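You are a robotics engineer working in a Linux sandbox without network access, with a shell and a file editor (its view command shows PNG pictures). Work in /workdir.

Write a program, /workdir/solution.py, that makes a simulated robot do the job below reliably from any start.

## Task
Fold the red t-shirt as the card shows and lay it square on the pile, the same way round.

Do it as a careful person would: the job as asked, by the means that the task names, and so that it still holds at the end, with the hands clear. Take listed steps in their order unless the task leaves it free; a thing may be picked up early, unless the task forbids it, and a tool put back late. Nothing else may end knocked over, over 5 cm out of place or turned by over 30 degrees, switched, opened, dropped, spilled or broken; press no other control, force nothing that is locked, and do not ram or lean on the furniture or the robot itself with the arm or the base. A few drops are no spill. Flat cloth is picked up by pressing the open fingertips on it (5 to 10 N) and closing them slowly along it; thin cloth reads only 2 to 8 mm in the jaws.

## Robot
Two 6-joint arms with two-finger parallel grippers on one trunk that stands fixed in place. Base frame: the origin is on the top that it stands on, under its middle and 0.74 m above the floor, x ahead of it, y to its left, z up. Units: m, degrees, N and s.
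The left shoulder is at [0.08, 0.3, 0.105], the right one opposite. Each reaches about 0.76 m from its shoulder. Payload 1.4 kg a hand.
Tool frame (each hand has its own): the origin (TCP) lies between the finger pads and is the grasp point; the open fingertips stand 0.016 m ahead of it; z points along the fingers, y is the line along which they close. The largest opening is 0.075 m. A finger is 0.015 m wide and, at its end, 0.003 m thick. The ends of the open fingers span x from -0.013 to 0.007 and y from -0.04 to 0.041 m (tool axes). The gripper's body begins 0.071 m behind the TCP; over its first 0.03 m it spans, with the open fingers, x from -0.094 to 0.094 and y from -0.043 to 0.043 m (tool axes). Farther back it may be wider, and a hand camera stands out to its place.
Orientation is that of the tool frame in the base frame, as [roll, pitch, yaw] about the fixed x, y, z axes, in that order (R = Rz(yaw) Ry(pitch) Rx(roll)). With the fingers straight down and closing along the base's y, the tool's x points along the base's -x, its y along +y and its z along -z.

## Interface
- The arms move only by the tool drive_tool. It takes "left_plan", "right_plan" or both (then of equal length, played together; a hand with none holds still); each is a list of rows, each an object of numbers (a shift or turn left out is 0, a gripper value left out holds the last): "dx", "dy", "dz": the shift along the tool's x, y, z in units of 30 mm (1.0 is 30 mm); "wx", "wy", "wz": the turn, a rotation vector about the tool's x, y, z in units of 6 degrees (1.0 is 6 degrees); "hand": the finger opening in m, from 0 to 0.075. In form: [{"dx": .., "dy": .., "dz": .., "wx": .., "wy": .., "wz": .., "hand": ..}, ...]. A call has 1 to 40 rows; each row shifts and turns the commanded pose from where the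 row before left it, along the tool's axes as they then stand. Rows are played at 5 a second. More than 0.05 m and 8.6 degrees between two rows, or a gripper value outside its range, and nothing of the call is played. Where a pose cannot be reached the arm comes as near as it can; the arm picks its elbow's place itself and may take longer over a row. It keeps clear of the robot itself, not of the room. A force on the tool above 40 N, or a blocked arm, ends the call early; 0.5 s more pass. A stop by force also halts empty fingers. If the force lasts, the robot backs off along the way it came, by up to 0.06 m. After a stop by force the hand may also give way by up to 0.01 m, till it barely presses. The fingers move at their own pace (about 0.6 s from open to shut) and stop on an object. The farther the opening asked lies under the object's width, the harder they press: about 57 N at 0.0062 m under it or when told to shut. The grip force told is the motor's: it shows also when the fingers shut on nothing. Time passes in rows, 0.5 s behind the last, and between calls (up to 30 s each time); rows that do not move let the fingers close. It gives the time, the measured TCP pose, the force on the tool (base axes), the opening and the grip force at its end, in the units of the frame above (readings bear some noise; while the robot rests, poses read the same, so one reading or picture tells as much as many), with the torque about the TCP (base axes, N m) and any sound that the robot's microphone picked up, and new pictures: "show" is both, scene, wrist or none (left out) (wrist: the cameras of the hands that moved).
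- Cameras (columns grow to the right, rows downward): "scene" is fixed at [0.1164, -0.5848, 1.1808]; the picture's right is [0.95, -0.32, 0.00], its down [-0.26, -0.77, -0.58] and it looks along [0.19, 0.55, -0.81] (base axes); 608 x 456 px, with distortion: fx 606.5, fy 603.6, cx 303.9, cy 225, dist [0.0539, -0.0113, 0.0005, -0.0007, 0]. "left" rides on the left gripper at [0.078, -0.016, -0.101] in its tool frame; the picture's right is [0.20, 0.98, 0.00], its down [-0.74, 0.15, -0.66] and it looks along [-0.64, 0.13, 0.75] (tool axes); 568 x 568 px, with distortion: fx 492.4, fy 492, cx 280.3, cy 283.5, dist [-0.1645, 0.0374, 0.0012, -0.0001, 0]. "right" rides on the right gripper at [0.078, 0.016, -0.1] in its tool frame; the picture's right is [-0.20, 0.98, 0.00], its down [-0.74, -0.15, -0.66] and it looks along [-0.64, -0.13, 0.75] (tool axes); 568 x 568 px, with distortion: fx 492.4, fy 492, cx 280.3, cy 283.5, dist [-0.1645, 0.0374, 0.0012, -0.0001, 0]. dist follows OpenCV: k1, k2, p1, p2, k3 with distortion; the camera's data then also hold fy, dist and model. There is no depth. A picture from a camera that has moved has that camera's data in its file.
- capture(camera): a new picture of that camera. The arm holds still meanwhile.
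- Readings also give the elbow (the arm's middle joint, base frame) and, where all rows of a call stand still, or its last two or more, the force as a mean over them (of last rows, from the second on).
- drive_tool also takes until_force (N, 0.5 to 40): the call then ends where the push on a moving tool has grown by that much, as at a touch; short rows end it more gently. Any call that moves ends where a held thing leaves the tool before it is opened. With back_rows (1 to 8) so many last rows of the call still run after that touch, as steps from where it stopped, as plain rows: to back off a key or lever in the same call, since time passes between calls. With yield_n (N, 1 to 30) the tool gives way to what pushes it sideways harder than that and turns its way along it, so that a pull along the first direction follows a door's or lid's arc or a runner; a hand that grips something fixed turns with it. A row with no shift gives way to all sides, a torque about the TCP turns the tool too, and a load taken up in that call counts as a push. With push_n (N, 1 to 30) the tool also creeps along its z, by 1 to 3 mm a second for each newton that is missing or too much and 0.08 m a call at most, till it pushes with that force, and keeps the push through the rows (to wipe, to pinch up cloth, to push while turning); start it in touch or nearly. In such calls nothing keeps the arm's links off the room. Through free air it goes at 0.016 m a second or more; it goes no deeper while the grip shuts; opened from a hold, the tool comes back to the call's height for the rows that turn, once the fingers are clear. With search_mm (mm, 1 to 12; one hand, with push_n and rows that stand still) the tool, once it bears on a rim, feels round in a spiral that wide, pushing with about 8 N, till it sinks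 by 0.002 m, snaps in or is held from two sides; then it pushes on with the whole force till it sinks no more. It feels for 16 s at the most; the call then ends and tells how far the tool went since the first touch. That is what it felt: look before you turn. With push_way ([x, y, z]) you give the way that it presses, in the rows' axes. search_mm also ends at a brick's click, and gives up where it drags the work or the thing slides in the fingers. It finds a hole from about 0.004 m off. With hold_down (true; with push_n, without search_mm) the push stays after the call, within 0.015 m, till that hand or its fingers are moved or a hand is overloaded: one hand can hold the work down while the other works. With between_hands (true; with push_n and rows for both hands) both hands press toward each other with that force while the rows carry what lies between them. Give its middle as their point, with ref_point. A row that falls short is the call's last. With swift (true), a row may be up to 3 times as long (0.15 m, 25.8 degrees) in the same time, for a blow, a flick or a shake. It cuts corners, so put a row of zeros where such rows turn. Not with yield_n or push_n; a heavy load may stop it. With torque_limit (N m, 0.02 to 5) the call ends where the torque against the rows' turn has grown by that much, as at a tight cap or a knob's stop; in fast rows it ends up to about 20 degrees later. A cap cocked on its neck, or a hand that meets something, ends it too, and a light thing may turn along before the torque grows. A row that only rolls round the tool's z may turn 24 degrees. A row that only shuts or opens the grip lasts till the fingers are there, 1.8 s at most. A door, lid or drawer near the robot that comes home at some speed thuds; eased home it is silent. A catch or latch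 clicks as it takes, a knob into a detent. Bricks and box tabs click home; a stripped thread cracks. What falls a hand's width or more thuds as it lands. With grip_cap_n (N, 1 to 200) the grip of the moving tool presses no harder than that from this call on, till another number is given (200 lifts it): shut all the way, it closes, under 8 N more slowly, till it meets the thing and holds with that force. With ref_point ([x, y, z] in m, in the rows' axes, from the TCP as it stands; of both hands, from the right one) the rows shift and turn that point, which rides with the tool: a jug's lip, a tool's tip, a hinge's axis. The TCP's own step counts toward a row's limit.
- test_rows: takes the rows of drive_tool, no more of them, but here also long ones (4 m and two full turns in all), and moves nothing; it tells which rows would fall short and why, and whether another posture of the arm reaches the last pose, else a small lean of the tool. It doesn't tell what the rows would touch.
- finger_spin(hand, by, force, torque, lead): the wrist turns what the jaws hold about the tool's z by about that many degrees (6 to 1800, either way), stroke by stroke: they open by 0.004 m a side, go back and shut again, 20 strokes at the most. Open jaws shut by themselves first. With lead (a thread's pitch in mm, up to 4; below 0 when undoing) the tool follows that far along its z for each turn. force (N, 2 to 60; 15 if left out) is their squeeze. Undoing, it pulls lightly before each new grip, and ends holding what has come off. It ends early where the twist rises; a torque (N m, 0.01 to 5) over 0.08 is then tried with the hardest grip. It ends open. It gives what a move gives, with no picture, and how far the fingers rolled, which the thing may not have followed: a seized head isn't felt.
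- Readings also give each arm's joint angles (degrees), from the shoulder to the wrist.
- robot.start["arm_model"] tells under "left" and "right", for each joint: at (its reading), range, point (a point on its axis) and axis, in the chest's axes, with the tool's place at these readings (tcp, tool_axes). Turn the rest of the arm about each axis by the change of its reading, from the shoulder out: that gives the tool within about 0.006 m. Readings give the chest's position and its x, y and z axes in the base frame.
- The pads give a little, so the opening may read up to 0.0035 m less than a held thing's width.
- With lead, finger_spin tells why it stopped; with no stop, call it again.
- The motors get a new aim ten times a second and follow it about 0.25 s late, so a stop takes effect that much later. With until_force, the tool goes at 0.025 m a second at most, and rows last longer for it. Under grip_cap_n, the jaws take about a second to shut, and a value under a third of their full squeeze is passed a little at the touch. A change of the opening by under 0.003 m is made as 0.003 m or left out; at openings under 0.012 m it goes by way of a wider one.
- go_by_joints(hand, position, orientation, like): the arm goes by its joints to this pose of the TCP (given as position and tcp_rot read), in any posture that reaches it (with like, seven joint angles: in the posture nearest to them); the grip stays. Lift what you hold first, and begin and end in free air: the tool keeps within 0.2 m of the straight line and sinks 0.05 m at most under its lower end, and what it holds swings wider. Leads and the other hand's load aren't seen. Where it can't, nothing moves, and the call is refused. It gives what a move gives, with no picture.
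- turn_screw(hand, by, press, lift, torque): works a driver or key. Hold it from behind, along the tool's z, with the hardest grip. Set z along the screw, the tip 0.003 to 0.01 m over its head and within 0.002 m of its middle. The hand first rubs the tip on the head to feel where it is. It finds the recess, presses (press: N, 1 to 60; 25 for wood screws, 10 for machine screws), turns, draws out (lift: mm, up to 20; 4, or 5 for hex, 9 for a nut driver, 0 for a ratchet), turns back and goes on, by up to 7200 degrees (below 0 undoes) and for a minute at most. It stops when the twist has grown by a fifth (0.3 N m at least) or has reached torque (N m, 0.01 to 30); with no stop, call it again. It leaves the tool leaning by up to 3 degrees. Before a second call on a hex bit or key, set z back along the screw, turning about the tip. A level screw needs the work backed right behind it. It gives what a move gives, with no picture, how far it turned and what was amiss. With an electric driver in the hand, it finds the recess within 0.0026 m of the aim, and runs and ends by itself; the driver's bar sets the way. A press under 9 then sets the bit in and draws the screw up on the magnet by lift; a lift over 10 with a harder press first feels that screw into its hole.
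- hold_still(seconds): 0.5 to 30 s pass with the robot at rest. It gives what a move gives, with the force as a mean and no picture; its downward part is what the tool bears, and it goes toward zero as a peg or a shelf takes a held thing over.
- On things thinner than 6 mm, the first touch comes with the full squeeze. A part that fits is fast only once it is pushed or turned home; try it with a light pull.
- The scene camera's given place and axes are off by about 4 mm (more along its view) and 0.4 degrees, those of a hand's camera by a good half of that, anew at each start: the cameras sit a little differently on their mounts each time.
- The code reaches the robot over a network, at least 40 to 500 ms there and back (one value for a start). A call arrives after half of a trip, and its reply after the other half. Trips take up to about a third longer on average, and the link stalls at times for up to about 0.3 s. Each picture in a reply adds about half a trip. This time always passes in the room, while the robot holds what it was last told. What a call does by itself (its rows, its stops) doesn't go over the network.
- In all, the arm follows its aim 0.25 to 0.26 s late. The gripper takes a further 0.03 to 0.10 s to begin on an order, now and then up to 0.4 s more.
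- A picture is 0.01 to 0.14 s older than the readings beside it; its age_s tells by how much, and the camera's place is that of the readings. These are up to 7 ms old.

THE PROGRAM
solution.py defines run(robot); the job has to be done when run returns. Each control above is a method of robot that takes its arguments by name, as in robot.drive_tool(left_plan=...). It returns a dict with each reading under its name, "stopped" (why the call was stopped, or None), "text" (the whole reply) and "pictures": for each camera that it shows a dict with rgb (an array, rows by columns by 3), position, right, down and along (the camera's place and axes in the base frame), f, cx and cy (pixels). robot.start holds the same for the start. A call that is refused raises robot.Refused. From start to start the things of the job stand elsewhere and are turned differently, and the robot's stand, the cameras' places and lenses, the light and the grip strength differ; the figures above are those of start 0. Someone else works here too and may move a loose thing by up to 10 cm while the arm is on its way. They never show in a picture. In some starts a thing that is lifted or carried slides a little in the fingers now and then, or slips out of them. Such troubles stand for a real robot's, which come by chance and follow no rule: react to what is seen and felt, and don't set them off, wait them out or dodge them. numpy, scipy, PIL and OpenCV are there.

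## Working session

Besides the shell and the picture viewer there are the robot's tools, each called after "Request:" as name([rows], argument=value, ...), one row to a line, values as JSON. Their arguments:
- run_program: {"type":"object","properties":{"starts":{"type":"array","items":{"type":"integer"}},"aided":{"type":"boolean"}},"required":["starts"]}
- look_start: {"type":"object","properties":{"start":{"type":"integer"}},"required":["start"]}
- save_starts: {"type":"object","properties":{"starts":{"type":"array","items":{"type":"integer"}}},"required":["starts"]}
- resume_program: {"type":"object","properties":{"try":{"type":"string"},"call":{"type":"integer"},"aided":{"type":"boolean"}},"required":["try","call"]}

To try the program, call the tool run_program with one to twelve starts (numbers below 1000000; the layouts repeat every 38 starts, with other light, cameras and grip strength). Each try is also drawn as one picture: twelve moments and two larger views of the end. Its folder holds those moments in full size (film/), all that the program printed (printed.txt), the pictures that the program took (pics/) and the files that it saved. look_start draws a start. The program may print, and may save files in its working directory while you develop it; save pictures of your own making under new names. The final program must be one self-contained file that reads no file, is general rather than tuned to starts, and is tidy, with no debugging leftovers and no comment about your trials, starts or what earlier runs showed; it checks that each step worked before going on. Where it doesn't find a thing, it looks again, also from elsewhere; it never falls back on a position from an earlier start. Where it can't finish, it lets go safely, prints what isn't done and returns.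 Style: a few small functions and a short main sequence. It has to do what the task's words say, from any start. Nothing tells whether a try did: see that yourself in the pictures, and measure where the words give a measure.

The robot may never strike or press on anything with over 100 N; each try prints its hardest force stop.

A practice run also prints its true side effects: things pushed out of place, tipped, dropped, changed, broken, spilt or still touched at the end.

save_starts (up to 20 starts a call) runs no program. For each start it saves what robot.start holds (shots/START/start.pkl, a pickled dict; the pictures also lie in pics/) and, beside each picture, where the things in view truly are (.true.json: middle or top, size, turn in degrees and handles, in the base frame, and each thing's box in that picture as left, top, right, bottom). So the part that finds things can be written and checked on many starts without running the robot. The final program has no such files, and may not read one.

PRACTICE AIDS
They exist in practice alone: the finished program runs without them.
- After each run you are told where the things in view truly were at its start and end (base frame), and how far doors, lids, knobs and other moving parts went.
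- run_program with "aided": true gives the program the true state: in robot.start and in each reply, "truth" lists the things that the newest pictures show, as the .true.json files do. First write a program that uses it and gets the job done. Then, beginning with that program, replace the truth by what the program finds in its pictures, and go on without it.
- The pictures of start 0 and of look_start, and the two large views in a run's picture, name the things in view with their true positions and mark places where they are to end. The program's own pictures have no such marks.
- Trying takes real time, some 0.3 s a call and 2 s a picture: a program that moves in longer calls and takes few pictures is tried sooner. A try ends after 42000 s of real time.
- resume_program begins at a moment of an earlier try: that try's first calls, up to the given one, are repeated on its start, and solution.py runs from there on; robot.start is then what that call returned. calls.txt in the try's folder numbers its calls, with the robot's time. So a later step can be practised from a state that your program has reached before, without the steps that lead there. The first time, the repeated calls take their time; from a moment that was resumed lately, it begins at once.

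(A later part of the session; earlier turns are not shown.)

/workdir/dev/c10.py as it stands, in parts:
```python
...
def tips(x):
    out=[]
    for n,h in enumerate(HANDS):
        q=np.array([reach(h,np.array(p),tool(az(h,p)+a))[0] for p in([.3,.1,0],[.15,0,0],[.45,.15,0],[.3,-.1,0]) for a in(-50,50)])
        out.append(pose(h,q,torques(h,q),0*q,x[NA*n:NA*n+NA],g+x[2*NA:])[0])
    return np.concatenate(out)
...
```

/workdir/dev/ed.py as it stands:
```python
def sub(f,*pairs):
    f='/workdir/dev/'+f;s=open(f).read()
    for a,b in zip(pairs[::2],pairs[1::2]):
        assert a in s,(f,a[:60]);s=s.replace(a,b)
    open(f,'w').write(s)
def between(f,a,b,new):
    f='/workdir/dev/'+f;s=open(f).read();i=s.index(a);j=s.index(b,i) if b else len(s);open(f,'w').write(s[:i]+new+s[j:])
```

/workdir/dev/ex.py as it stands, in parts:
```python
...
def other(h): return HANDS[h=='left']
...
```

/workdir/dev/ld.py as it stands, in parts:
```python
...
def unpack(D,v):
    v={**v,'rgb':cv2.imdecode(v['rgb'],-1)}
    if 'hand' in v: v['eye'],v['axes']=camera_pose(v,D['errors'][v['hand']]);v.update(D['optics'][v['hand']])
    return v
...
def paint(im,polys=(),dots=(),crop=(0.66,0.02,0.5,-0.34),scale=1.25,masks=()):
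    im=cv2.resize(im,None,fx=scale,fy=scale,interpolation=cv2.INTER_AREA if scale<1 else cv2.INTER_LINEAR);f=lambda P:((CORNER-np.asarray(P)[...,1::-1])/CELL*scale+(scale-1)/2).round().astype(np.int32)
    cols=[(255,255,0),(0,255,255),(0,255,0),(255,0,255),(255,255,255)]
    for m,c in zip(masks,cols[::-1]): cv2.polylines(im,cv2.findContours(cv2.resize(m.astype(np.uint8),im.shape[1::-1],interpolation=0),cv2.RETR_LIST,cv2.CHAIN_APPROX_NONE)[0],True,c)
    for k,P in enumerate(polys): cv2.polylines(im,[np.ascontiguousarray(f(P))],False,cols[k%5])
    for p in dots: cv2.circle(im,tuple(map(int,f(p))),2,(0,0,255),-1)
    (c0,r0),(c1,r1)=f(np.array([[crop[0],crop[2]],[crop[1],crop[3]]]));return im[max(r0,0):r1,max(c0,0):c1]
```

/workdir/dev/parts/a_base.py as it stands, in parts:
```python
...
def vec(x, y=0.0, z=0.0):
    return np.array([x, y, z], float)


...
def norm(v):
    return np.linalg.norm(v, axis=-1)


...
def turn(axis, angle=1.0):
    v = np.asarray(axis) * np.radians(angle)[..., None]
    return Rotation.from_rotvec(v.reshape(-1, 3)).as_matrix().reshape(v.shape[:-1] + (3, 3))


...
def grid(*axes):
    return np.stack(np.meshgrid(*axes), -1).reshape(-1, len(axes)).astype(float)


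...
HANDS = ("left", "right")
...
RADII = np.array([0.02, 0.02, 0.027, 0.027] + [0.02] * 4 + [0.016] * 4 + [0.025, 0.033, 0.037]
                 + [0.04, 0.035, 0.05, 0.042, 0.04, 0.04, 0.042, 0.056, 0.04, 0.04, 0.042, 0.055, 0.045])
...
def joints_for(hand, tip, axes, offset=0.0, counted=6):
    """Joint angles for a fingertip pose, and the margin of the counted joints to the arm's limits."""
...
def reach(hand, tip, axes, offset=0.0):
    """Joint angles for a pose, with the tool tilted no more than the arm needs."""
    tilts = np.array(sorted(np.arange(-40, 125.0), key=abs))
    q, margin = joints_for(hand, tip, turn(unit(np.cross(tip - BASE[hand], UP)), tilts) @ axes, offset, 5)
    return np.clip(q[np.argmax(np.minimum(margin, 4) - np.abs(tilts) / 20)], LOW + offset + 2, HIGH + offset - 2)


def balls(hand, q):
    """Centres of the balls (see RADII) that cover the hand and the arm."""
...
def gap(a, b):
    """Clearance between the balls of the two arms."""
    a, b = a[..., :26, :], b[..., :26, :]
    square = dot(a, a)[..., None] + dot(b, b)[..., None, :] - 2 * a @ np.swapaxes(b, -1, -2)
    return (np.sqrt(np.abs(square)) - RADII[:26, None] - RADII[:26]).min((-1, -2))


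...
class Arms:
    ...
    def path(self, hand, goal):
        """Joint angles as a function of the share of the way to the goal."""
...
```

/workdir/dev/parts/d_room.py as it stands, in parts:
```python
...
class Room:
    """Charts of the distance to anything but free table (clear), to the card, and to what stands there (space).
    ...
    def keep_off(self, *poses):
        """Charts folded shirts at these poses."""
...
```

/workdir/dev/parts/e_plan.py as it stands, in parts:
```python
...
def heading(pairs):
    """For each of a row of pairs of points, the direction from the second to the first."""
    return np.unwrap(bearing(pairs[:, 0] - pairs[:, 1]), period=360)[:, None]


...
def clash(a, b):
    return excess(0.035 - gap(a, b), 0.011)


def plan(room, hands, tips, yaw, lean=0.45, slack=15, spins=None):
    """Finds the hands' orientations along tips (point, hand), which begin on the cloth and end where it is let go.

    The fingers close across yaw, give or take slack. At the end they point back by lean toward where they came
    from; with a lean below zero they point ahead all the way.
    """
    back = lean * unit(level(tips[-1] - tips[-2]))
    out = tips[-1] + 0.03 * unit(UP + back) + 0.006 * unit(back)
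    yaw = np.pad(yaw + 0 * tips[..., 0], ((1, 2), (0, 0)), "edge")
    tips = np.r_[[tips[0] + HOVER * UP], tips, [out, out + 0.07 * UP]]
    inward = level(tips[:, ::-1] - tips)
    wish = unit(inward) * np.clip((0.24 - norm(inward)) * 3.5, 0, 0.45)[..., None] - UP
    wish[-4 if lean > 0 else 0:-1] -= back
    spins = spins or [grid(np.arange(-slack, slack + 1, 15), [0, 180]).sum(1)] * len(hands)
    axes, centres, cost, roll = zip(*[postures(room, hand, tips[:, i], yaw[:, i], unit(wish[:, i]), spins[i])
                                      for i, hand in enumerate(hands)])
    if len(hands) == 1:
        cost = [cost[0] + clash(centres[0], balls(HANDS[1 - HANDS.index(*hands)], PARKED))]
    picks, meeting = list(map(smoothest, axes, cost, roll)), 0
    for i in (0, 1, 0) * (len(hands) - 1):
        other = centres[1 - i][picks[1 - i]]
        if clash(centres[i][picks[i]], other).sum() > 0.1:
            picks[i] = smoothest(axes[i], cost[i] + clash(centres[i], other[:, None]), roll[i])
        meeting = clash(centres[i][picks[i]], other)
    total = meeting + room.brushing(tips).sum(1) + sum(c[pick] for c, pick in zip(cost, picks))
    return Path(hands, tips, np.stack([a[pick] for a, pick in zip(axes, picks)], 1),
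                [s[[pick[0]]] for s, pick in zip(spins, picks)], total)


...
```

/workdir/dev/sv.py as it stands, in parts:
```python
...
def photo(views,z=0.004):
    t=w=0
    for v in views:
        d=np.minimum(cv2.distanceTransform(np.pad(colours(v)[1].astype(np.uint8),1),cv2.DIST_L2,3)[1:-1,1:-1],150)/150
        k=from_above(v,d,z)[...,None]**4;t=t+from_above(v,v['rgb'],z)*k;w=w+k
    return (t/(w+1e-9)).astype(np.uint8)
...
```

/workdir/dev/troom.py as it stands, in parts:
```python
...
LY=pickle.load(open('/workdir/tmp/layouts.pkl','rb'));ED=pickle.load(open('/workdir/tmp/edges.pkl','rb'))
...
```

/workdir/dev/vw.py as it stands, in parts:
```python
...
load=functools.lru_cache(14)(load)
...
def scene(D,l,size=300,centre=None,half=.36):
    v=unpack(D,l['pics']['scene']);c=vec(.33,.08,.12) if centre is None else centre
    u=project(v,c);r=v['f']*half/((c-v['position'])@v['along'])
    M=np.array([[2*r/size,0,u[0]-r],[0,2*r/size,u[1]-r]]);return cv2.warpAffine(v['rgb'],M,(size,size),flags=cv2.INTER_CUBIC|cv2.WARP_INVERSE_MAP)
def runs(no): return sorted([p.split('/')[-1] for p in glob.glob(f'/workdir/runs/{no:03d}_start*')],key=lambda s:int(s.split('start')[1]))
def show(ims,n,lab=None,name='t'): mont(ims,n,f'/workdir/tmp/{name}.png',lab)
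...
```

View /workdir/tmp/t.png

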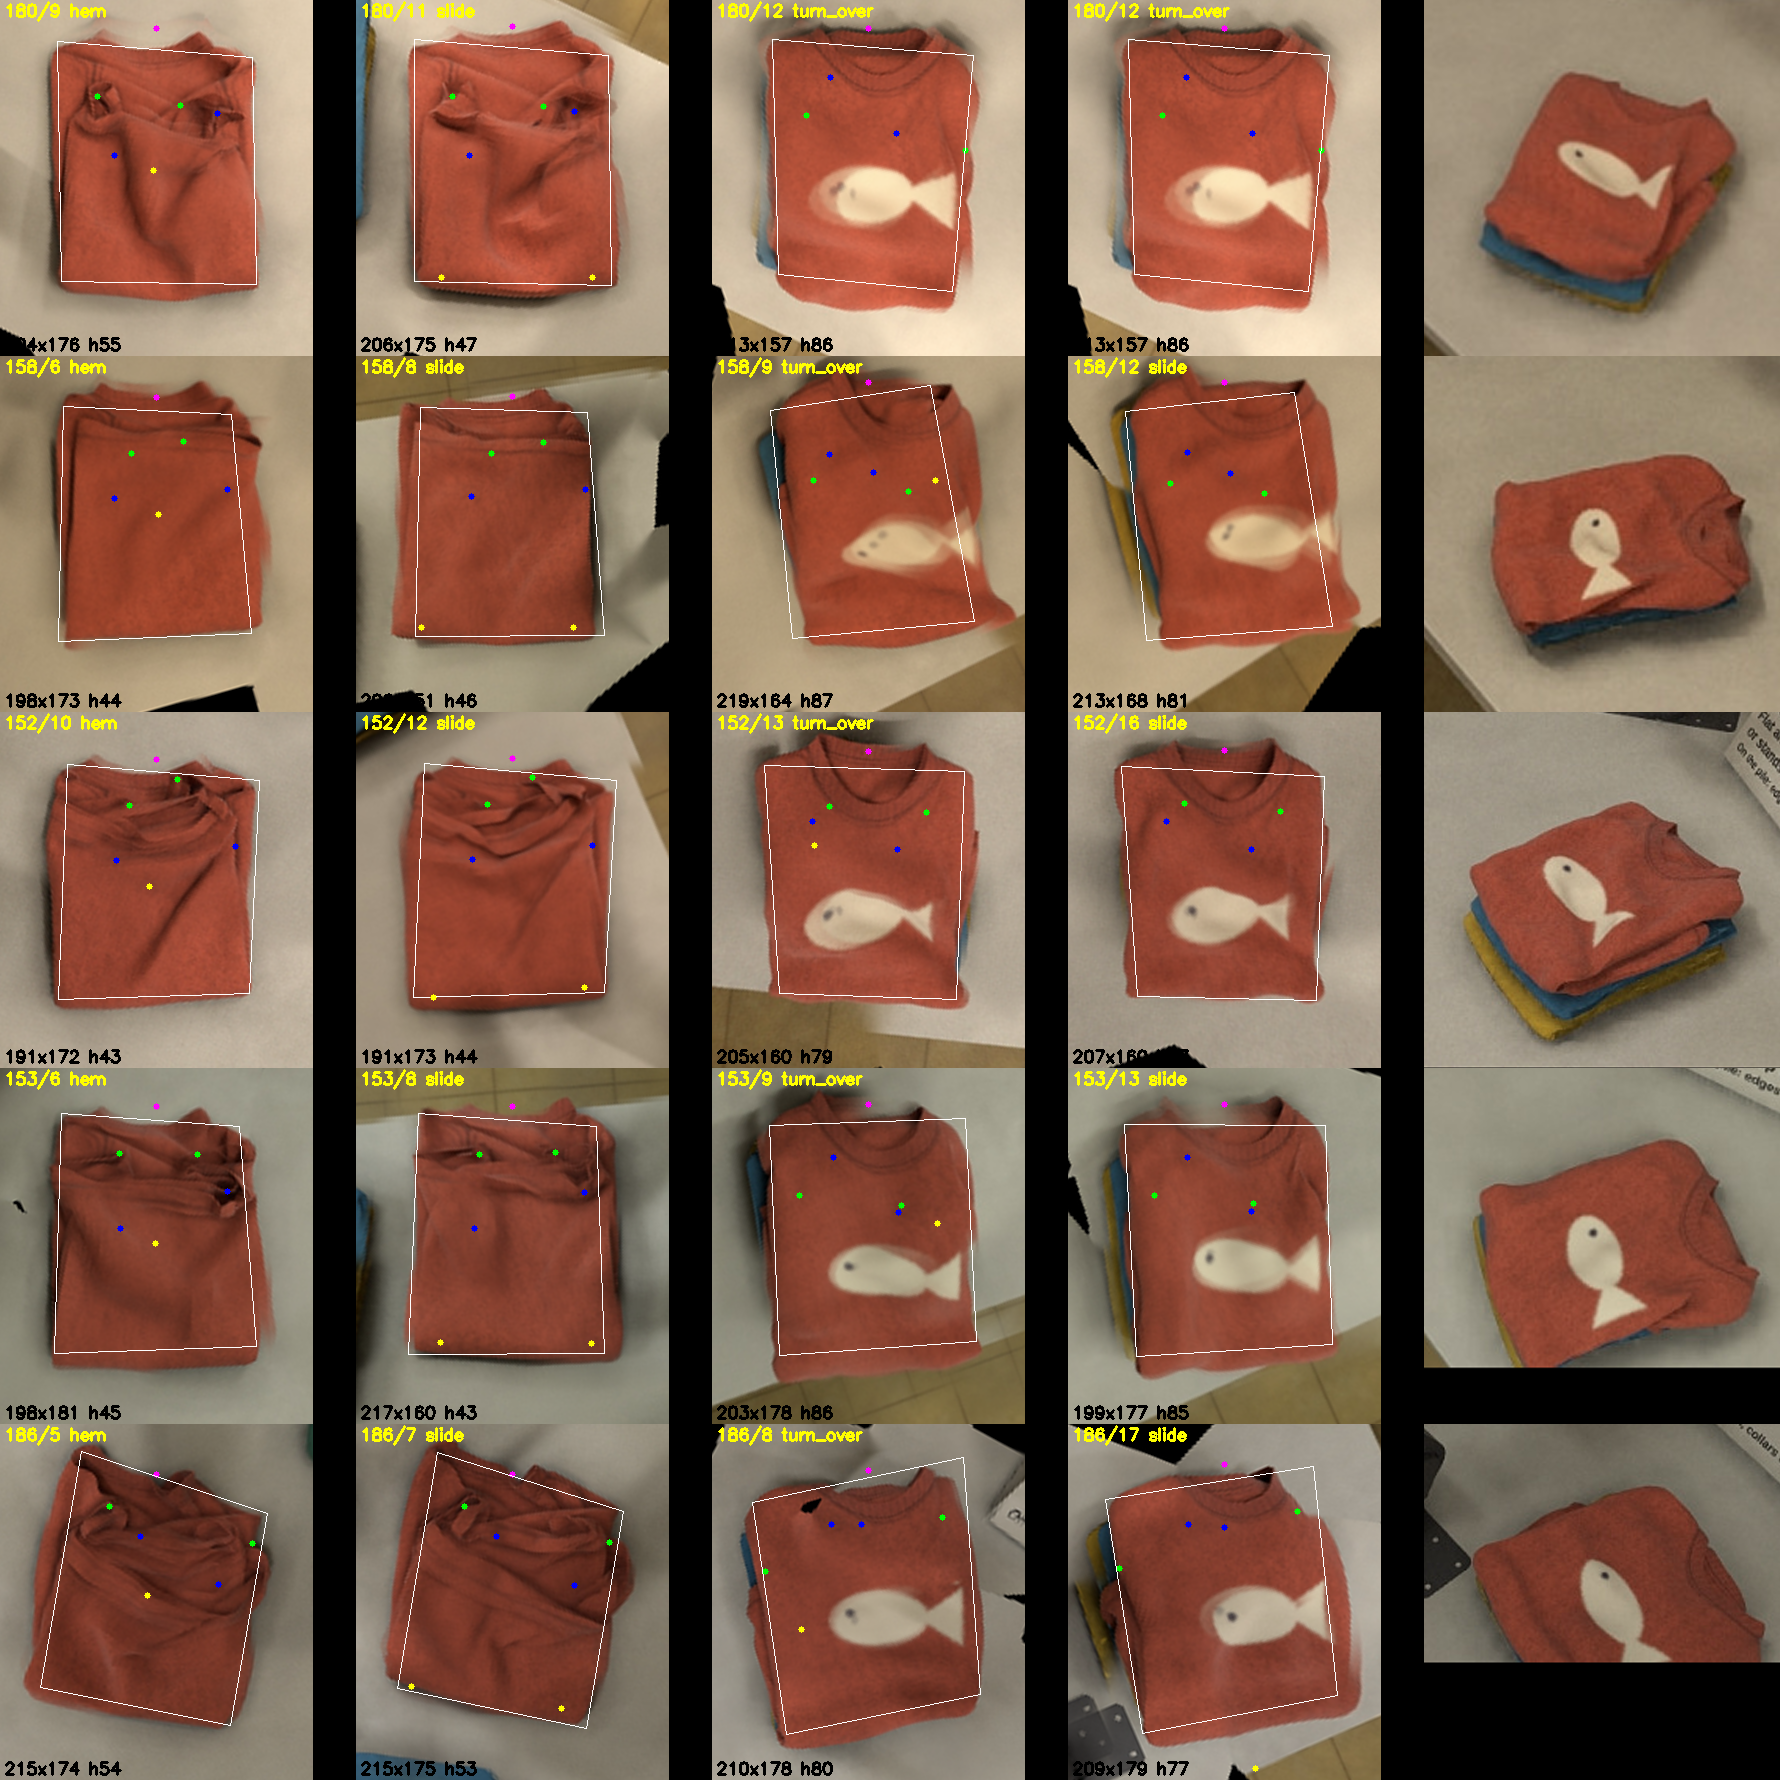

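```bash
cd /workdir/dev; cat > t45.py <<'E'
from vw import *
no=int(sys.argv[1]);ims=[];lab=[]
for a in sys.argv[2:]:
    s=int(a.split(':')[0]);D=load(f'{no:03d}_start{s}')
    for n in map(int,a.split(':')[1].split(',')):
        l=[l for l in D['log'] if l['n']==n][0];Q={h:joints_for(h,l['tips'][h][0]-vec(*D['errors'][h][12:]),l['tips'][h][1])[0] for h in HANDS};B=[balls(h,Q[h]) for h in HANDS]
        d=norm(B[0][:,None]-B[1])-RADII[:,None]-RADII;i,j=np.unravel_index(d.argmin(),d.shape);print(s,n,'gap %.3f'%d.min(),i,j,*[Q[h].round().astype(int) for h in HANDS],[D['errors'][h][[3,4,5]].round(1) for h in HANDS])
        if 'scene' in l['pics']:
            v=unpack(D,l['pics']['scene']);c=(B[0][i]+B[1][j])/2;ims.append(np.clip(scene(D,l,450,c,.25)*1.6,0,255).astype(np.uint8));lab.append('%d #%d'%(s,n))
show(ims,4,lab)
E
python3 t45.py 36 152:200,215,232 153:188,189,190,191 180:232,233 157:248; grep -B3 -A2 '^#200 ' ../runs/036_start152/notes.txt | cut -c1-200;  grep -B6 -A0 '^#189 ' ../runs/036_start153/notes.txt | cut -c1-200
```

```text
152 200 gap -0.003 15 5 [-69  26  92  65   6 -65] [  31   12  117   71   33 -117] [array([ 0.2,  0.2, -4.5]), array([1.2, 0.7, 0.6])]
152 215 gap -0.002 15 5 [-69  27  92  66   4 -66] [  31   11  118   70   31 -117] [array([ 0.2,  0.2, -4.5]), array([1.2, 0.7, 0.6])]
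152 232 gap 0.037 4 3 [  5  11 122  62 -33  30] [47 63 40 57 28 73] [array([ 0.2,  0.2, -4.5]), array([1.2, 0.7, 0.6])]
153 188 gap 0.024 15 10 [-79  34  81  65   0 -71] [ 12  25 118  69  33  39] [array([ 0.6, -3.5, -0.9]), array([ 0.3, -0.4,  0.6])]
153 189 gap -0.011 15 12 [-70  12 111  38 -15 -65] [ 22  17 111  73  25  55] [array([ 0.6, -3.5, -0.9]), array([ 0.3, -0.4,  0.6])]
153 190 gap -0.011 15 12 [-70  12 111  38 -15 -65] [ 22  17 110  73  24  55] [array([ 0.6, -3.5, -0.9]), array([ 0.3, -0.4,  0.6])]
153 191 gap 0.038 4 11 [-57  -4 129  24 -35 -59] [ 22  17 110  73  24  56] [array([ 0.6, -3.5, -0.9]), array([ 0.3, -0.4,  0.6])]
180 232 gap -0.011 15 10 [-81  32  84  74 -18 114] [ 14   9 138  56  38  55] [array([-3.6, -1.5, -1.9]), array([ 3.7,  1.3, -0.5])]
180 233 gap 0.018 15 12 [-74   2 117  48 -25 112] [ 23  -1 132  59  31  70] [array([-3.6, -1.5, -1.9]), array([ 3.7,  1.3, -0.5])]
157 248 gap 0.005 15 14 [-82   7 124  70  13 -40] [ 68   0 129  42 -17 -68] [array([ 4.2, -2.1,  8.2]), array([ 2.2, -1.1,  6.1])]
#198 press_on<pinch<fold_over t=500 real=3 rows=13S l[154, -54, 87] e[1, 0, -3] F[1, 0, 1] o0.0360 r[242, -105, 85] e[0, -1, -5] F[0, -1, 2] o0.0357
    strayed<press_on 0.0
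#199 press_on<pinch<fold_over t=503 real=22 rows=6S l[171, -20, 11] e[19, 34, 11] F[3, 13, 12] o0.0360 r[223, -135, 8] e[-19, -31, 8] F[0, -10, 17] o0.0348
#200 pinch<fold_over<fold_hem t=505 real=53 rows=3 l[165, -28, 19] e[12, 26, -1] F[6, 5, -2] o0.0026 r[232, -121, 18] e[-11, -18, -2] F[2, -7, -1] o0.0000 the left forearm leant on something, up to 9 
#201 put_down<may_miss<fold_and_stack t=506 real=17 rows=4 l[168, -13, 21] e[4, 14, -69] F[-1, 3, 0] o0.0397 r[223, -132, 21] e[-9, -11, -69] F[0, -2, 0] o0.0397 the left forearm leant on something, u
#202 park<put_down<may_miss t=510 real=22 rows=14S l[246, 296, 190] e[7, -3, -9] F[2, -1, 2] o0.0748 r[238, -297, 191] e[0, 2, -6] F[0, -1, 1] o0.0748
#185 park<tour<close_views t=420 real=1 rows=8S l[244, 295, 196] e[2, 1, -3] F[-1, 0, -2] o0.0749
    path pinch [4, 54, 3, 0, 0, 0, 2, 3, 3, 1] spins [195, 165] cpu 59 rss 728
#186 press_on<pinch<fold_over t=424 real=3 rows=14S l[101, -99, 88] e[1, -1, -2] F[-1, 7, -2] o0.0359 r[215, -152, 88] e[1, -1, -2] F[0, -1, 1] o0.0359
    strayed<press_on 0.0
#187 press_on<pinch<fold_over t=426 real=19 rows=5 l[102, -98, 10] e[2, -1, 10] F[0, 1, 15] o0.0359 r[214, -153, 6] e[0, -2, 6] F[0, -2, 11] o0.0359
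#188 pinch<fold_over<fold_hem t=427 real=49 rows=3 l[102, -96, 21] e[2, 1, 1] F[1, -2, 0] o0.0026 r[216, -149, 22] e[1, 2, 2] F[-1, 0, -3] o0.0026
#189 carry<fold_over<fold_hem t=429 real=34 rows=11S l[114, -76, 47] e[-57, -143, -104] F[1, -4, 2] o0.0026 r[230, -122, 52] e[-57, -138, -101] F[1, 0, -2] o0.0026 left hand out of reach, approached a
```

View /workdir/tmp/t.png

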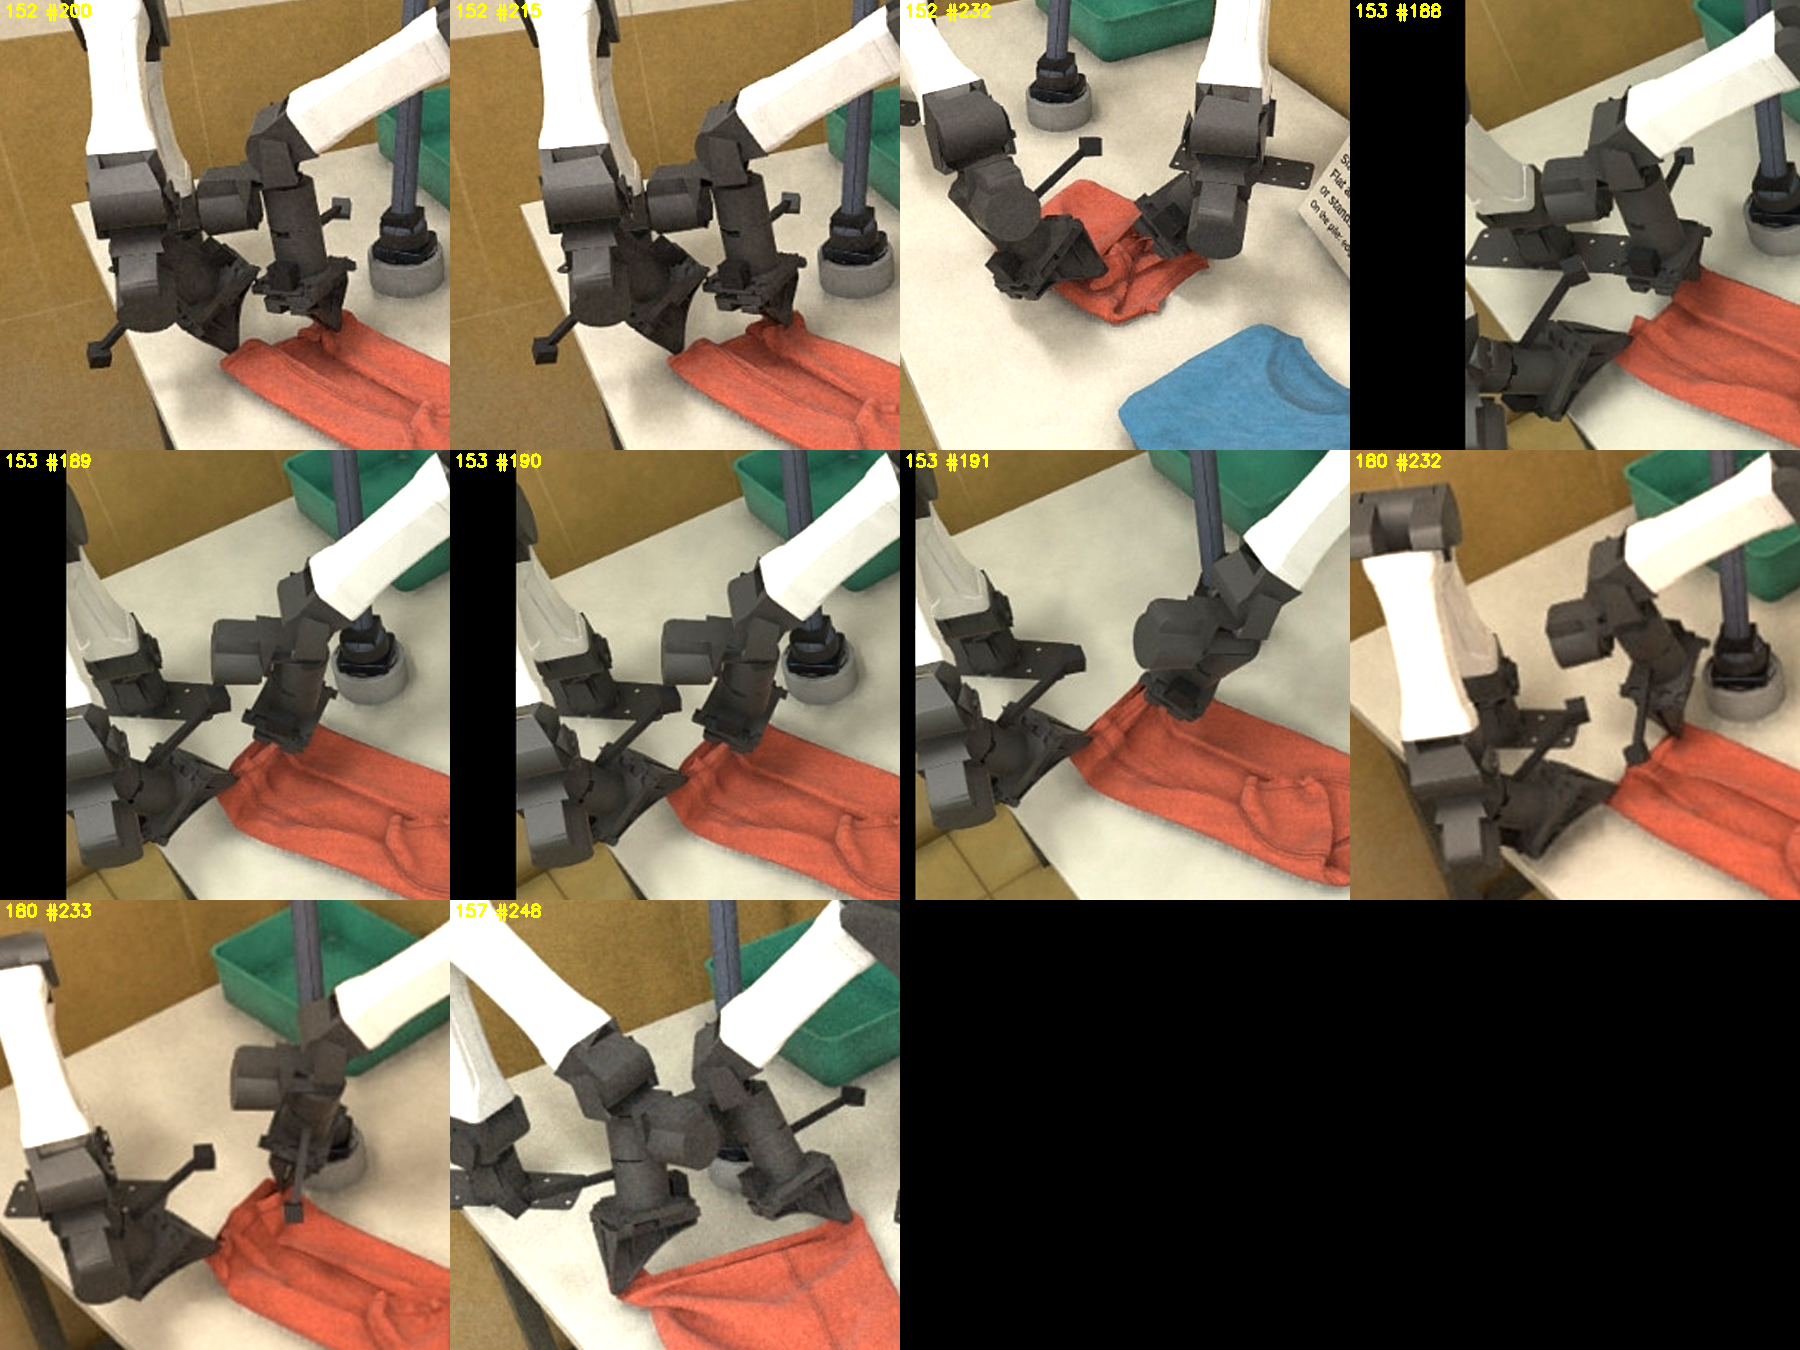

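```bash
cd /workdir/dev; cat > t46.py <<'E'
from vw import *
import os
if not os.path.exists('/workdir/tmp/hf.pkl'):
    C=[]
    for r in runs(35)+runs(36):
        D=load(r)
        for p in D.get('paths',[]):
            l=[l for l in D['log'] if l['n']==p['n']+1]
            for k in ('fold_hem','turn_over'):
                if l and k in l[0]['names']: C.append((r,k,p['tips'],D['room']))
    pickle.dump(C,open('/workdir/tmp/hf.pkl','wb'))
def mingap(P):
    g=[]
    for k in range(len(P.tips)-1):
        o=[]
        for f in np.linspace(0,1,5)[:-1]:
            B=[]
            for i,h in enumerate(HANDS):
                w=Rotation.from_matrix(P.axes[k+1,i]@P.axes[k,i].T).as_rotvec(degrees=True);B.append(balls(h,reach(h,P.tips[k,i]*(1-f)+f*P.tips[k+1,i],turn(w,f)@P.axes[k,i])))
            o.append(gap(*B))
        g.append(min(o))
    return np.array(g)
if __name__=='__main__':
  for r,k,T,R in pickle.load(open('/workdir/tmp/hf.pkl','rb')):
    room=Room.__new__(Room);room.__dict__.update(R);room.keep_off();T=T[1:-2];s=''
    for slack in (15,30,45) if k=='fold_hem' else (15,):
        t=time.process_time();P=plan(room,HANDS,T,heading(T)[0 if k=='fold_hem' else slice(None)],.45 if k=='fold_hem' else 1.,slack);g=mingap(P);s+=' | %3d g%3d@%d %4d %4d'%(P.cost.sum(),g.min()*1e3,g.argmin(),P.spins[0][0],P.spins[1][0])
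    print(r[9:],k[:4],s,'%.1fs'%(time.process_time()-t))
E
python3 t46.py
```

```text
117 fold  |  42 g  4@1  195  165 |  19 g -5@1  210  165 |  20 g 10@6   45  165 0.5s
117 turn  |   8 g 31@0    0    0 0.3s
127 fold  |  42 g-20@0  180  195 |  33 g  0@1  210  150 |  20 g 22@1   45  -15 0.5s
148 fold  |  21 g 18@1  165  180 |  38 g 15@1    0  150 |  36 g 14@1    0  135 0.5s
148 turn  |   6 g 32@12  195  -15 0.2s
152 fold  |  33 g 10@1  165  165 |  34 g  7@1  150  180 |  13 g 23@1  135  165 0.5s
152 fold  |  29 g 12@1  165  165 |  40 g 10@1   30  150 |  17 g 31@1  135  -15 0.4s
152 fold  |  28 g 12@1  165  165 |  38 g 15@1   30  150 |  18 g 21@1  135  165 0.5s
152 turn  |   8 g 33@1  195    0 0.2s
153 fold  |  51 g-17@0  195  195 |  29 g 21@1  210  -30 |  35 g 42@1   45  -30 0.5s
153 turn  |  10 g 32@10  -15    0 0.3s
158 fold  |  34 g  0@1  195  165 |  22 g 22@1  210  150 |  16 g 25@1   45  150 0.5s
158 turn  |   9 g 31@0    0    0 0.3s
163 fold  |  21 g 16@1  180  165 |  18 g 18@2  180  150 |  14 g 25@1   45  -45 0.5s
180 fold  |  80 g  8@1   15  165 |  51 g  7@0   30  150 |  55 g 18@0   45  -15 0.5s
180 turn  |   9 g 37@6  180    0 0.3s
186 fold  |  46 g 14@1  165  180 |  49 g  1@1    0  150 |  52 g -2@1   45  165 0.5s
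186 turn  |   7 g 33@1  180  -15 0.3s
```

```bash
cd /workdir/dev; cp -r parts old1/parts_036; python3 - <<'E'
from ed import *
sub('parts/e_plan.py','''        meeting = clash(centres[i][picks[i]], other)
''','''        own = centres[i][picks[i]]
        meeting = np.maximum(clash(own, other), np.r_[clash((own[:-1] + own[1:]) / 2, (other[:-1] + other[1:]) / 2), 0])
''')
E
cat > /tmp/a.py <<'E'
import sys;sys.path.insert(0,'/workdir/dev')
from t46 import *
for r,k,T,R in pickle.load(open('/workdir/tmp/hf.pkl','rb')):
    if k!='fold_hem': continue
    room=Room.__new__(Room);room.__dict__.update(R);room.keep_off();T=T[1:-2];s='';t=time.process_time()
    sp=grid([-40,-20,0,20,40],[0,180]).sum(1);Ps=[plan(room,HANDS,T,heading(T)[0],.45,spins=list(p[:,None])) for p in grid(sp,sp)]
    for P in sorted(Ps,key=lambda P:P.cost.sum())[:3]:
        g=mingap(P);s+=' | %3d g%3d@%d %4d %4d'%(P.cost.sum(),g.min()*1e3,g.argmin(),P.spins[0][0],P.spins[1][0])
    print(r[9:],k[:4],s,'%.1fs'%(time.process_time()-t))
E
OMP_NUM_THREADS=1 python3 /tmp/a.py
```

```text
117 fold  |  22 g 21@1   40  -20 |  23 g 18@1   40  180 |  28 g 19@1   40  -40 3.2s
127 fold  |  24 g 23@1   40  180 |  24 g 24@1   40  160 |  25 g 13@1  220  -20 3.2s
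148 fold  |  19 g 21@1  160  220 |  19 g 21@1  140  220 |  20 g 20@7  180  -40 3.2s
152 fold  |  17 g 21@1  140  180 |  17 g 21@1  140  160 |  17 g 22@1  140  -20 3.4s
152 fold  |  26 g 16@1  140  180 |  28 g 18@1   40  160 |  28 g 17@1   40  -20 3.2s
152 fold  |  22 g 16@1  220  -20 |  24 g 19@1   40  -20 |  25 g 20@1   40  160 3.2s
153 fold  |  33 g 25@0   40  -20 |  48 g  4@1   40  220 |  49 g  0@1  220  220 3.2s
158 fold  |  20 g 21@1   40  160 |  21 g 19@1  220  160 |  22 g 22@1   40  -40 3.2s
163 fold  |  17 g 22@1   40  -40 |  23 g 17@1   40  160 |  25 g 17@1  180  160 3.3s
180 fold  |  54 g 18@0   40  -20 |  60 g 18@0   40  160 |  63 g 11@1  220  140 3.3s
186 fold  |  30 g 16@1  140  220 |  34 g 15@1  160  180 |  35 g 13@1  140  180 3.4s
```

```bash
cd /workdir/dev; cat > t47.py <<'E'
# pile history
from vw import *
no=int(sys.argv[1])
for s in map(int,sys.argv[2:]):
    D=load(f'{no:03d}_start{s}');log=D['log'];print('==',s)
    def at_(n):
        o={}
        for l in log:
            if l['n']>=n:
                for t in l['truth'] or []:
                    for c in ('blue','yellow'):
                        if c in t.get('name',''): o.setdefault(c,np.r_[t['centre'][:2],t['yaw']])
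                if len(o)==2: return o
    for p in D['paths']:
        l=[l for l in log if l['n']==p['n']+1]
        if not l or 'bring' not in l[0]['names'] or p['tips'][1,0,2]<.005: continue
        e=next((l['n'] for l in log if l['n']>p['n']+2 and l['names'][0]=='park'),None);o=e and at_(e);a=at_(p['n']+1)
        if o: print(' #%d'%p['n'],p['hands'][0][0],'tow ' if p['tips'][1,0,2]>.03 else 'push',(p['tips'][1,0,:2]*1e3).round().astype(int),(p['tips'][-3,0,:2]*1e3).round().astype(int),'blue',(o['blue']*[1e3,1e3,1]).round().astype(int),'y-b',((o['yellow']-o['blue'])*[1e3,1e3,1]).round().astype(int))
E
python3 t47.py 36 163 186 152 153 158 180 171; grep -A12 -m1 'flip_places' ../runs/036_start163/notes.txt | cut -c1-160 | head -1; grep 'slide<bring\|press_on<bring' ../runs/036_start163/notes.txt | sed -n 1,42p | cut -c1-130 | awk '{$2="";$3="";$4="";$5="";print}' | sed -n 12,36p
```

```text
== 163
 #211 r tow  [ 207 -490] [266 -50] blue [ 214 -426 -121] y-b [ -8 -64   2]
 #243 r tow  [ 231 -362] [264 -50] blue [ 213 -427 -120] y-b [ -7 -65   1]
 #275 r tow  [ 230 -364] [264 -50] blue [ 212 -429 -120] y-b [ -7 -65   2]
 #307 r tow  [ 230 -367] [264 -50] blue [ 211 -431 -119] y-b [ -6 -64   1]
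 #339 r tow  [ 227 -370] [265 -50] blue [ 210 -433 -119] y-b [ -5 -64   2]
 #389 r tow  [ 227 -374] [265 -50] blue [ 209 -435 -118] y-b [ -5 -64   1]
 #443 r tow  [ 225 -376] [265 -50] blue [ 208 -437 -118] y-b [ -4 -64   2]
 #497 r tow  [ 224 -378] [265 -50] blue [ 207 -439 -117] y-b [ -3 -64   1]
 #551 r tow  [ 224 -380] [265 -50] blue [ 206 -441 -117] y-b [ -3 -64   1]
== 186
 #186 r tow  [ 177 -451] [317 -91] blue [ 304 -156  -52] y-b [11 -4 -3]
 #252 r push [420 -75] [ 323 -179] blue [ 236 -235  -55] y-b [ 5 -4  0]
 #270 r push [ 163 -136] [ 218 -267] blue [ 303 -337  -66] y-b [ 6 -4  0]
 #288 r push [ 437 -284] [ 308 -344] blue [ 230 -403  -59] y-b [3 3 1]
 #306 r push [ 355 -334] [ 242 -419] blue [ 223 -436  -73] y-b [5 8 2]
 #322 r push [ 360 -404] [ 258 -435] blue [ 212 -458  -82] y-b [10 17  3]
 #339 r push [ 349 -458] [ 272 -467] blue [ 197 -478  -93] y-b [13 11  4]
 #357 r push [ 191 -366] [ 184 -409] blue [ 173 -523 -105] y-b [12  1  4]
 #373 r push [ 303 -577] [ 265 -563] blue [ 155 -521 -102] y-b [11  2  3]
 #385 r push [  -6 -501] [  31 -510] blue [ 163 -524 -103] y-b [11  2  4]
== 152
 #49 l tow  [505 376] [544 456] blue [526 405  51] y-b [-7 11 -3]
 #264 l tow  [499 347] [419 128] blue [446 189  51] y-b [-7 11 -2]
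 #308 l push [347  89] [432 202] blue [514 265  46] y-b [-3 11 -2]
 #320 l push [612 159] [564 239] blue [468 323  51] y-b [ 3 -3 -3]
== 153
 #47 l tow  [542 356] [522 434] blue [539 388  29] y-b [ 3 11 -3]
 #227 l tow  [512 333] [371  54] blue [399 115  31] y-b [ 3 14 -2]
 #277 r push [293  41] [403 131] blue [498 171  24] y-b [-5  8 -1]
 #289 l push [558  28] [542 165] blue [478 278  24] y-b [-1 -5  1]
 #303 l push [365 231] [468 254] blue [559 302  25] y-b [-5 -5  0]
== 158
 #47 l tow  [486 289] [506 471] blue [498 394  28] y-b [ 2 10 -3]
 #218 l tow  [479 350] [359  70] blue [374 122  30] y-b [ 3 12 -3]
 #280 r push [276  71] [403 159] blue [488 186  24] y-b [-14   5   0]
 #294 l push [561  56] [535 123] blue [469 229  24] y-b [-13   0   1]
== 180
 #49 l tow  [436 315] [576 455] blue [535 414  66] y-b [-9  9 -3]
 #272 l tow  [502 360] [362 140] blue [398 199  67] y-b [-8 10 -3]
== 171
 #49 l tow  [501 392] [522 491] blue [520 431  67] y-b [-8 10 -3]
    flip_places<stack [0.235, 0.15, 157.5] [0.258, -0.11, -24.513]
#199     l[245, 300, 195] e[1, 0, 2] F[0, -1, -2] o0.0748 r[252, -305, 214] e[1, -1, 0] F[0, 0,
#212     r[206, -489, 127] e[-2, 1, -5] F[0, 1, 0] o0.0000
#213     r[205, -490, 37] e[-2, 0, -5] F[0, 0, 4] o0.0000
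#214     r[219, -439, 37] e[-1, -4, -5] F[0, -3, 3] o0.0000
#215     r[231, -386, 35] e[-1, -6, -7] F[-4, 0, 0] o0.0000
#216     r[245, -330, 34] e[0, -4, -8] F[4, -1, 0] o0.0000
#217     r[256, -274, 36] e[0, -4, -6] F[3, -1, 0] o0.0000
#218     r[259, -220, 32] e[0, -5, -10] F[0, -2, -1] o0.0000
#219     r[262, -165, 32] e[1, -5, -10] F[-2, -4, -2] o0.0000
#220     r[265, -112, 31] e[1, -7, -11] F[-2, -2, 0] o0.0000
#221     r[266, -58, 29] e[0, -8, -13] F[-3, -3, -1] o0.0000
#222     r[268, -51, 143] e[2, -1, 1] F[0, 0, -2] o0.0000
#223     l[242, 299, 192] e[-2, -1, -2] F[-1, -1, 0] o0.0748 r[252, -306, 215] e[1, -2, 1] F[1, 1
#244     r[230, -362, 128] e[-1, 1, -4] F[0, 0, 0] o0.0000
#245     r[230, -364, 35] e[-1, -1, -7] F[0, 0, 2] o0.0000
#246     r[239, -322, 35] e[-1, -3, -7] F[2, -1, 0] o0.0000
#247     r[245, -280, 33] e[-4, -6, -9] F[-4, -1, -2] o0.0000
#248     r[257, -236, 31] e[-1, -6, -11] F[-1, -1, -1] o0.0000
#249     r[266, -194, 30] e[-1, -7, -12] F[-2, -1, 0] o0.0000
#250     r[268, -159, 30] e[1, -7, -12] F[-2, -2, -2] o0.0000
#251     r[268, -125, 29] e[2, -7, -13] F[-1, -2, 0] o0.0000
#252     r[267, -92, 29] e[2, -8, -13] F[-2, -4, -1] o0.0000
#253     r[266, -59, 29] e[2, -9, -13] F[-2, -3, -1] o0.0000
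#254     r[268, -52, 142] e[3, -2, 0] F[0, 1, -1] o0.0000
#255     l[242, 299, 192] e[-2, -1, -2] F[0, -1, 1] o0.0748 r[252, -307, 214] e[1, -3, 0] F[0, 2
```

```bash
cd /workdir/dev; cat > t48.py <<'E'
from vw import *
no=int(sys.argv[1]);ims=[];lab=[]
for a in sys.argv[2:]:
    s=int(a.split(':')[0]);D=load(f'{no:03d}_start{s}')
    for n in map(int,a.split(':')[1].split(',')):
        V=[unpack(D,v) for l in D['log'] if n-7<=l['n']<=n+1 for c,v in l['pics'].items() if c in HANDS];P=[p for p in D['paths'] if p['n']==n][0]
        ims.append(paint(photo(V,.01,2),[P['tips'][1:-2,0]],P['tips'][1],crop=(.5,-.1,.0,-.75),scale=1.2,masks=[D['room']['free']]));lab.append('%d #%d'%(s,n))
show(ims,4,lab)
E
python3 t48.py 36 163:211,243 186:186,270,288,306,322,357
```

```text
(no output)
```

View /workdir/tmp/t.png

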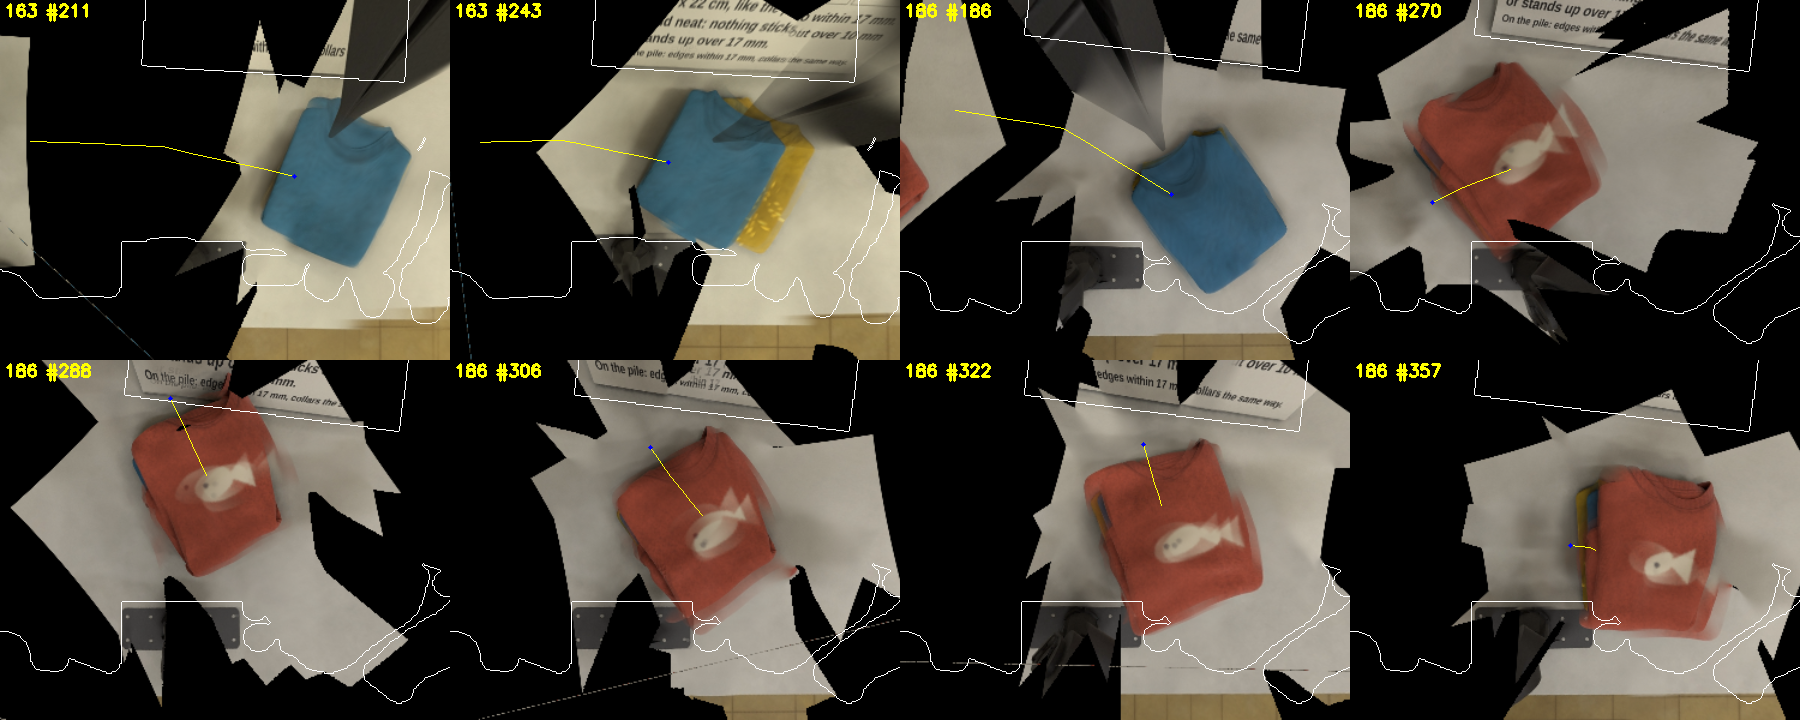

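```bash
cd /workdir/runs; python3 - <<'E'
import glob,re
n=0;N=0
for f in sorted(glob.glob('0[23]*_start*/notes.txt')):
    prev=None;c=0
    for l in open(f):
        if not l.startswith('#'): continue
        o=re.findall(r' o(0\.\d+)',l)
        if 'carry<' in l.split()[1] and len(o)==2:
            c+=1
            if min(map(float,o))<.001 and prev and min(map(float,prev))>.001: print(f[:13],l.split()[:2],prev,o,l[l.rfind(' o0')+8:][:70].strip())
        if 'force on the tool passed' in l: print(f[:13],'FORCE',l.split()[:2])
        prev=o
    n+=c>0;N+=c
print(n,N)
E
python3 - <<'E'
import sys;sys.path.insert(0,'/workdir/dev')
import troom
for n in (11,26,34):
    t=troom.LY[n];print(n,[(k[:12],[round(x,3) for x in v['centre'][:2]],v.get('yaw')) for k,v in t.items() if 'blue' in k or 'card' in k])
E
```

```text
033_start87/n FORCE ['#130', 'run']
035_start117/ FORCE ['#276', 'slide<bring<push_pile_home']
035_start125/ FORCE ['#79', 'let_go<hang_and_lay<lay_by_corners']
035_start142/ FORCE ['#78', 'carry<hang_and_lay<lay_by_corners']
036_start172/ FORCE ['#61', 'press_on<pinch<hang_and_lay']
40 830
11 [('folding card', [0.471, -0.475], -93.0), ('folded blue ', [0.189, -0.544], -115.0)]
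26 [('folding card', [0.56, -0.577], -87.0), ('folded blue ', [0.202, -0.588], -109.0)]
34 [('folding card', [0.529, -0.455], -98.0), ('folded blue ', [0.165, -0.505], -55.0)]
```

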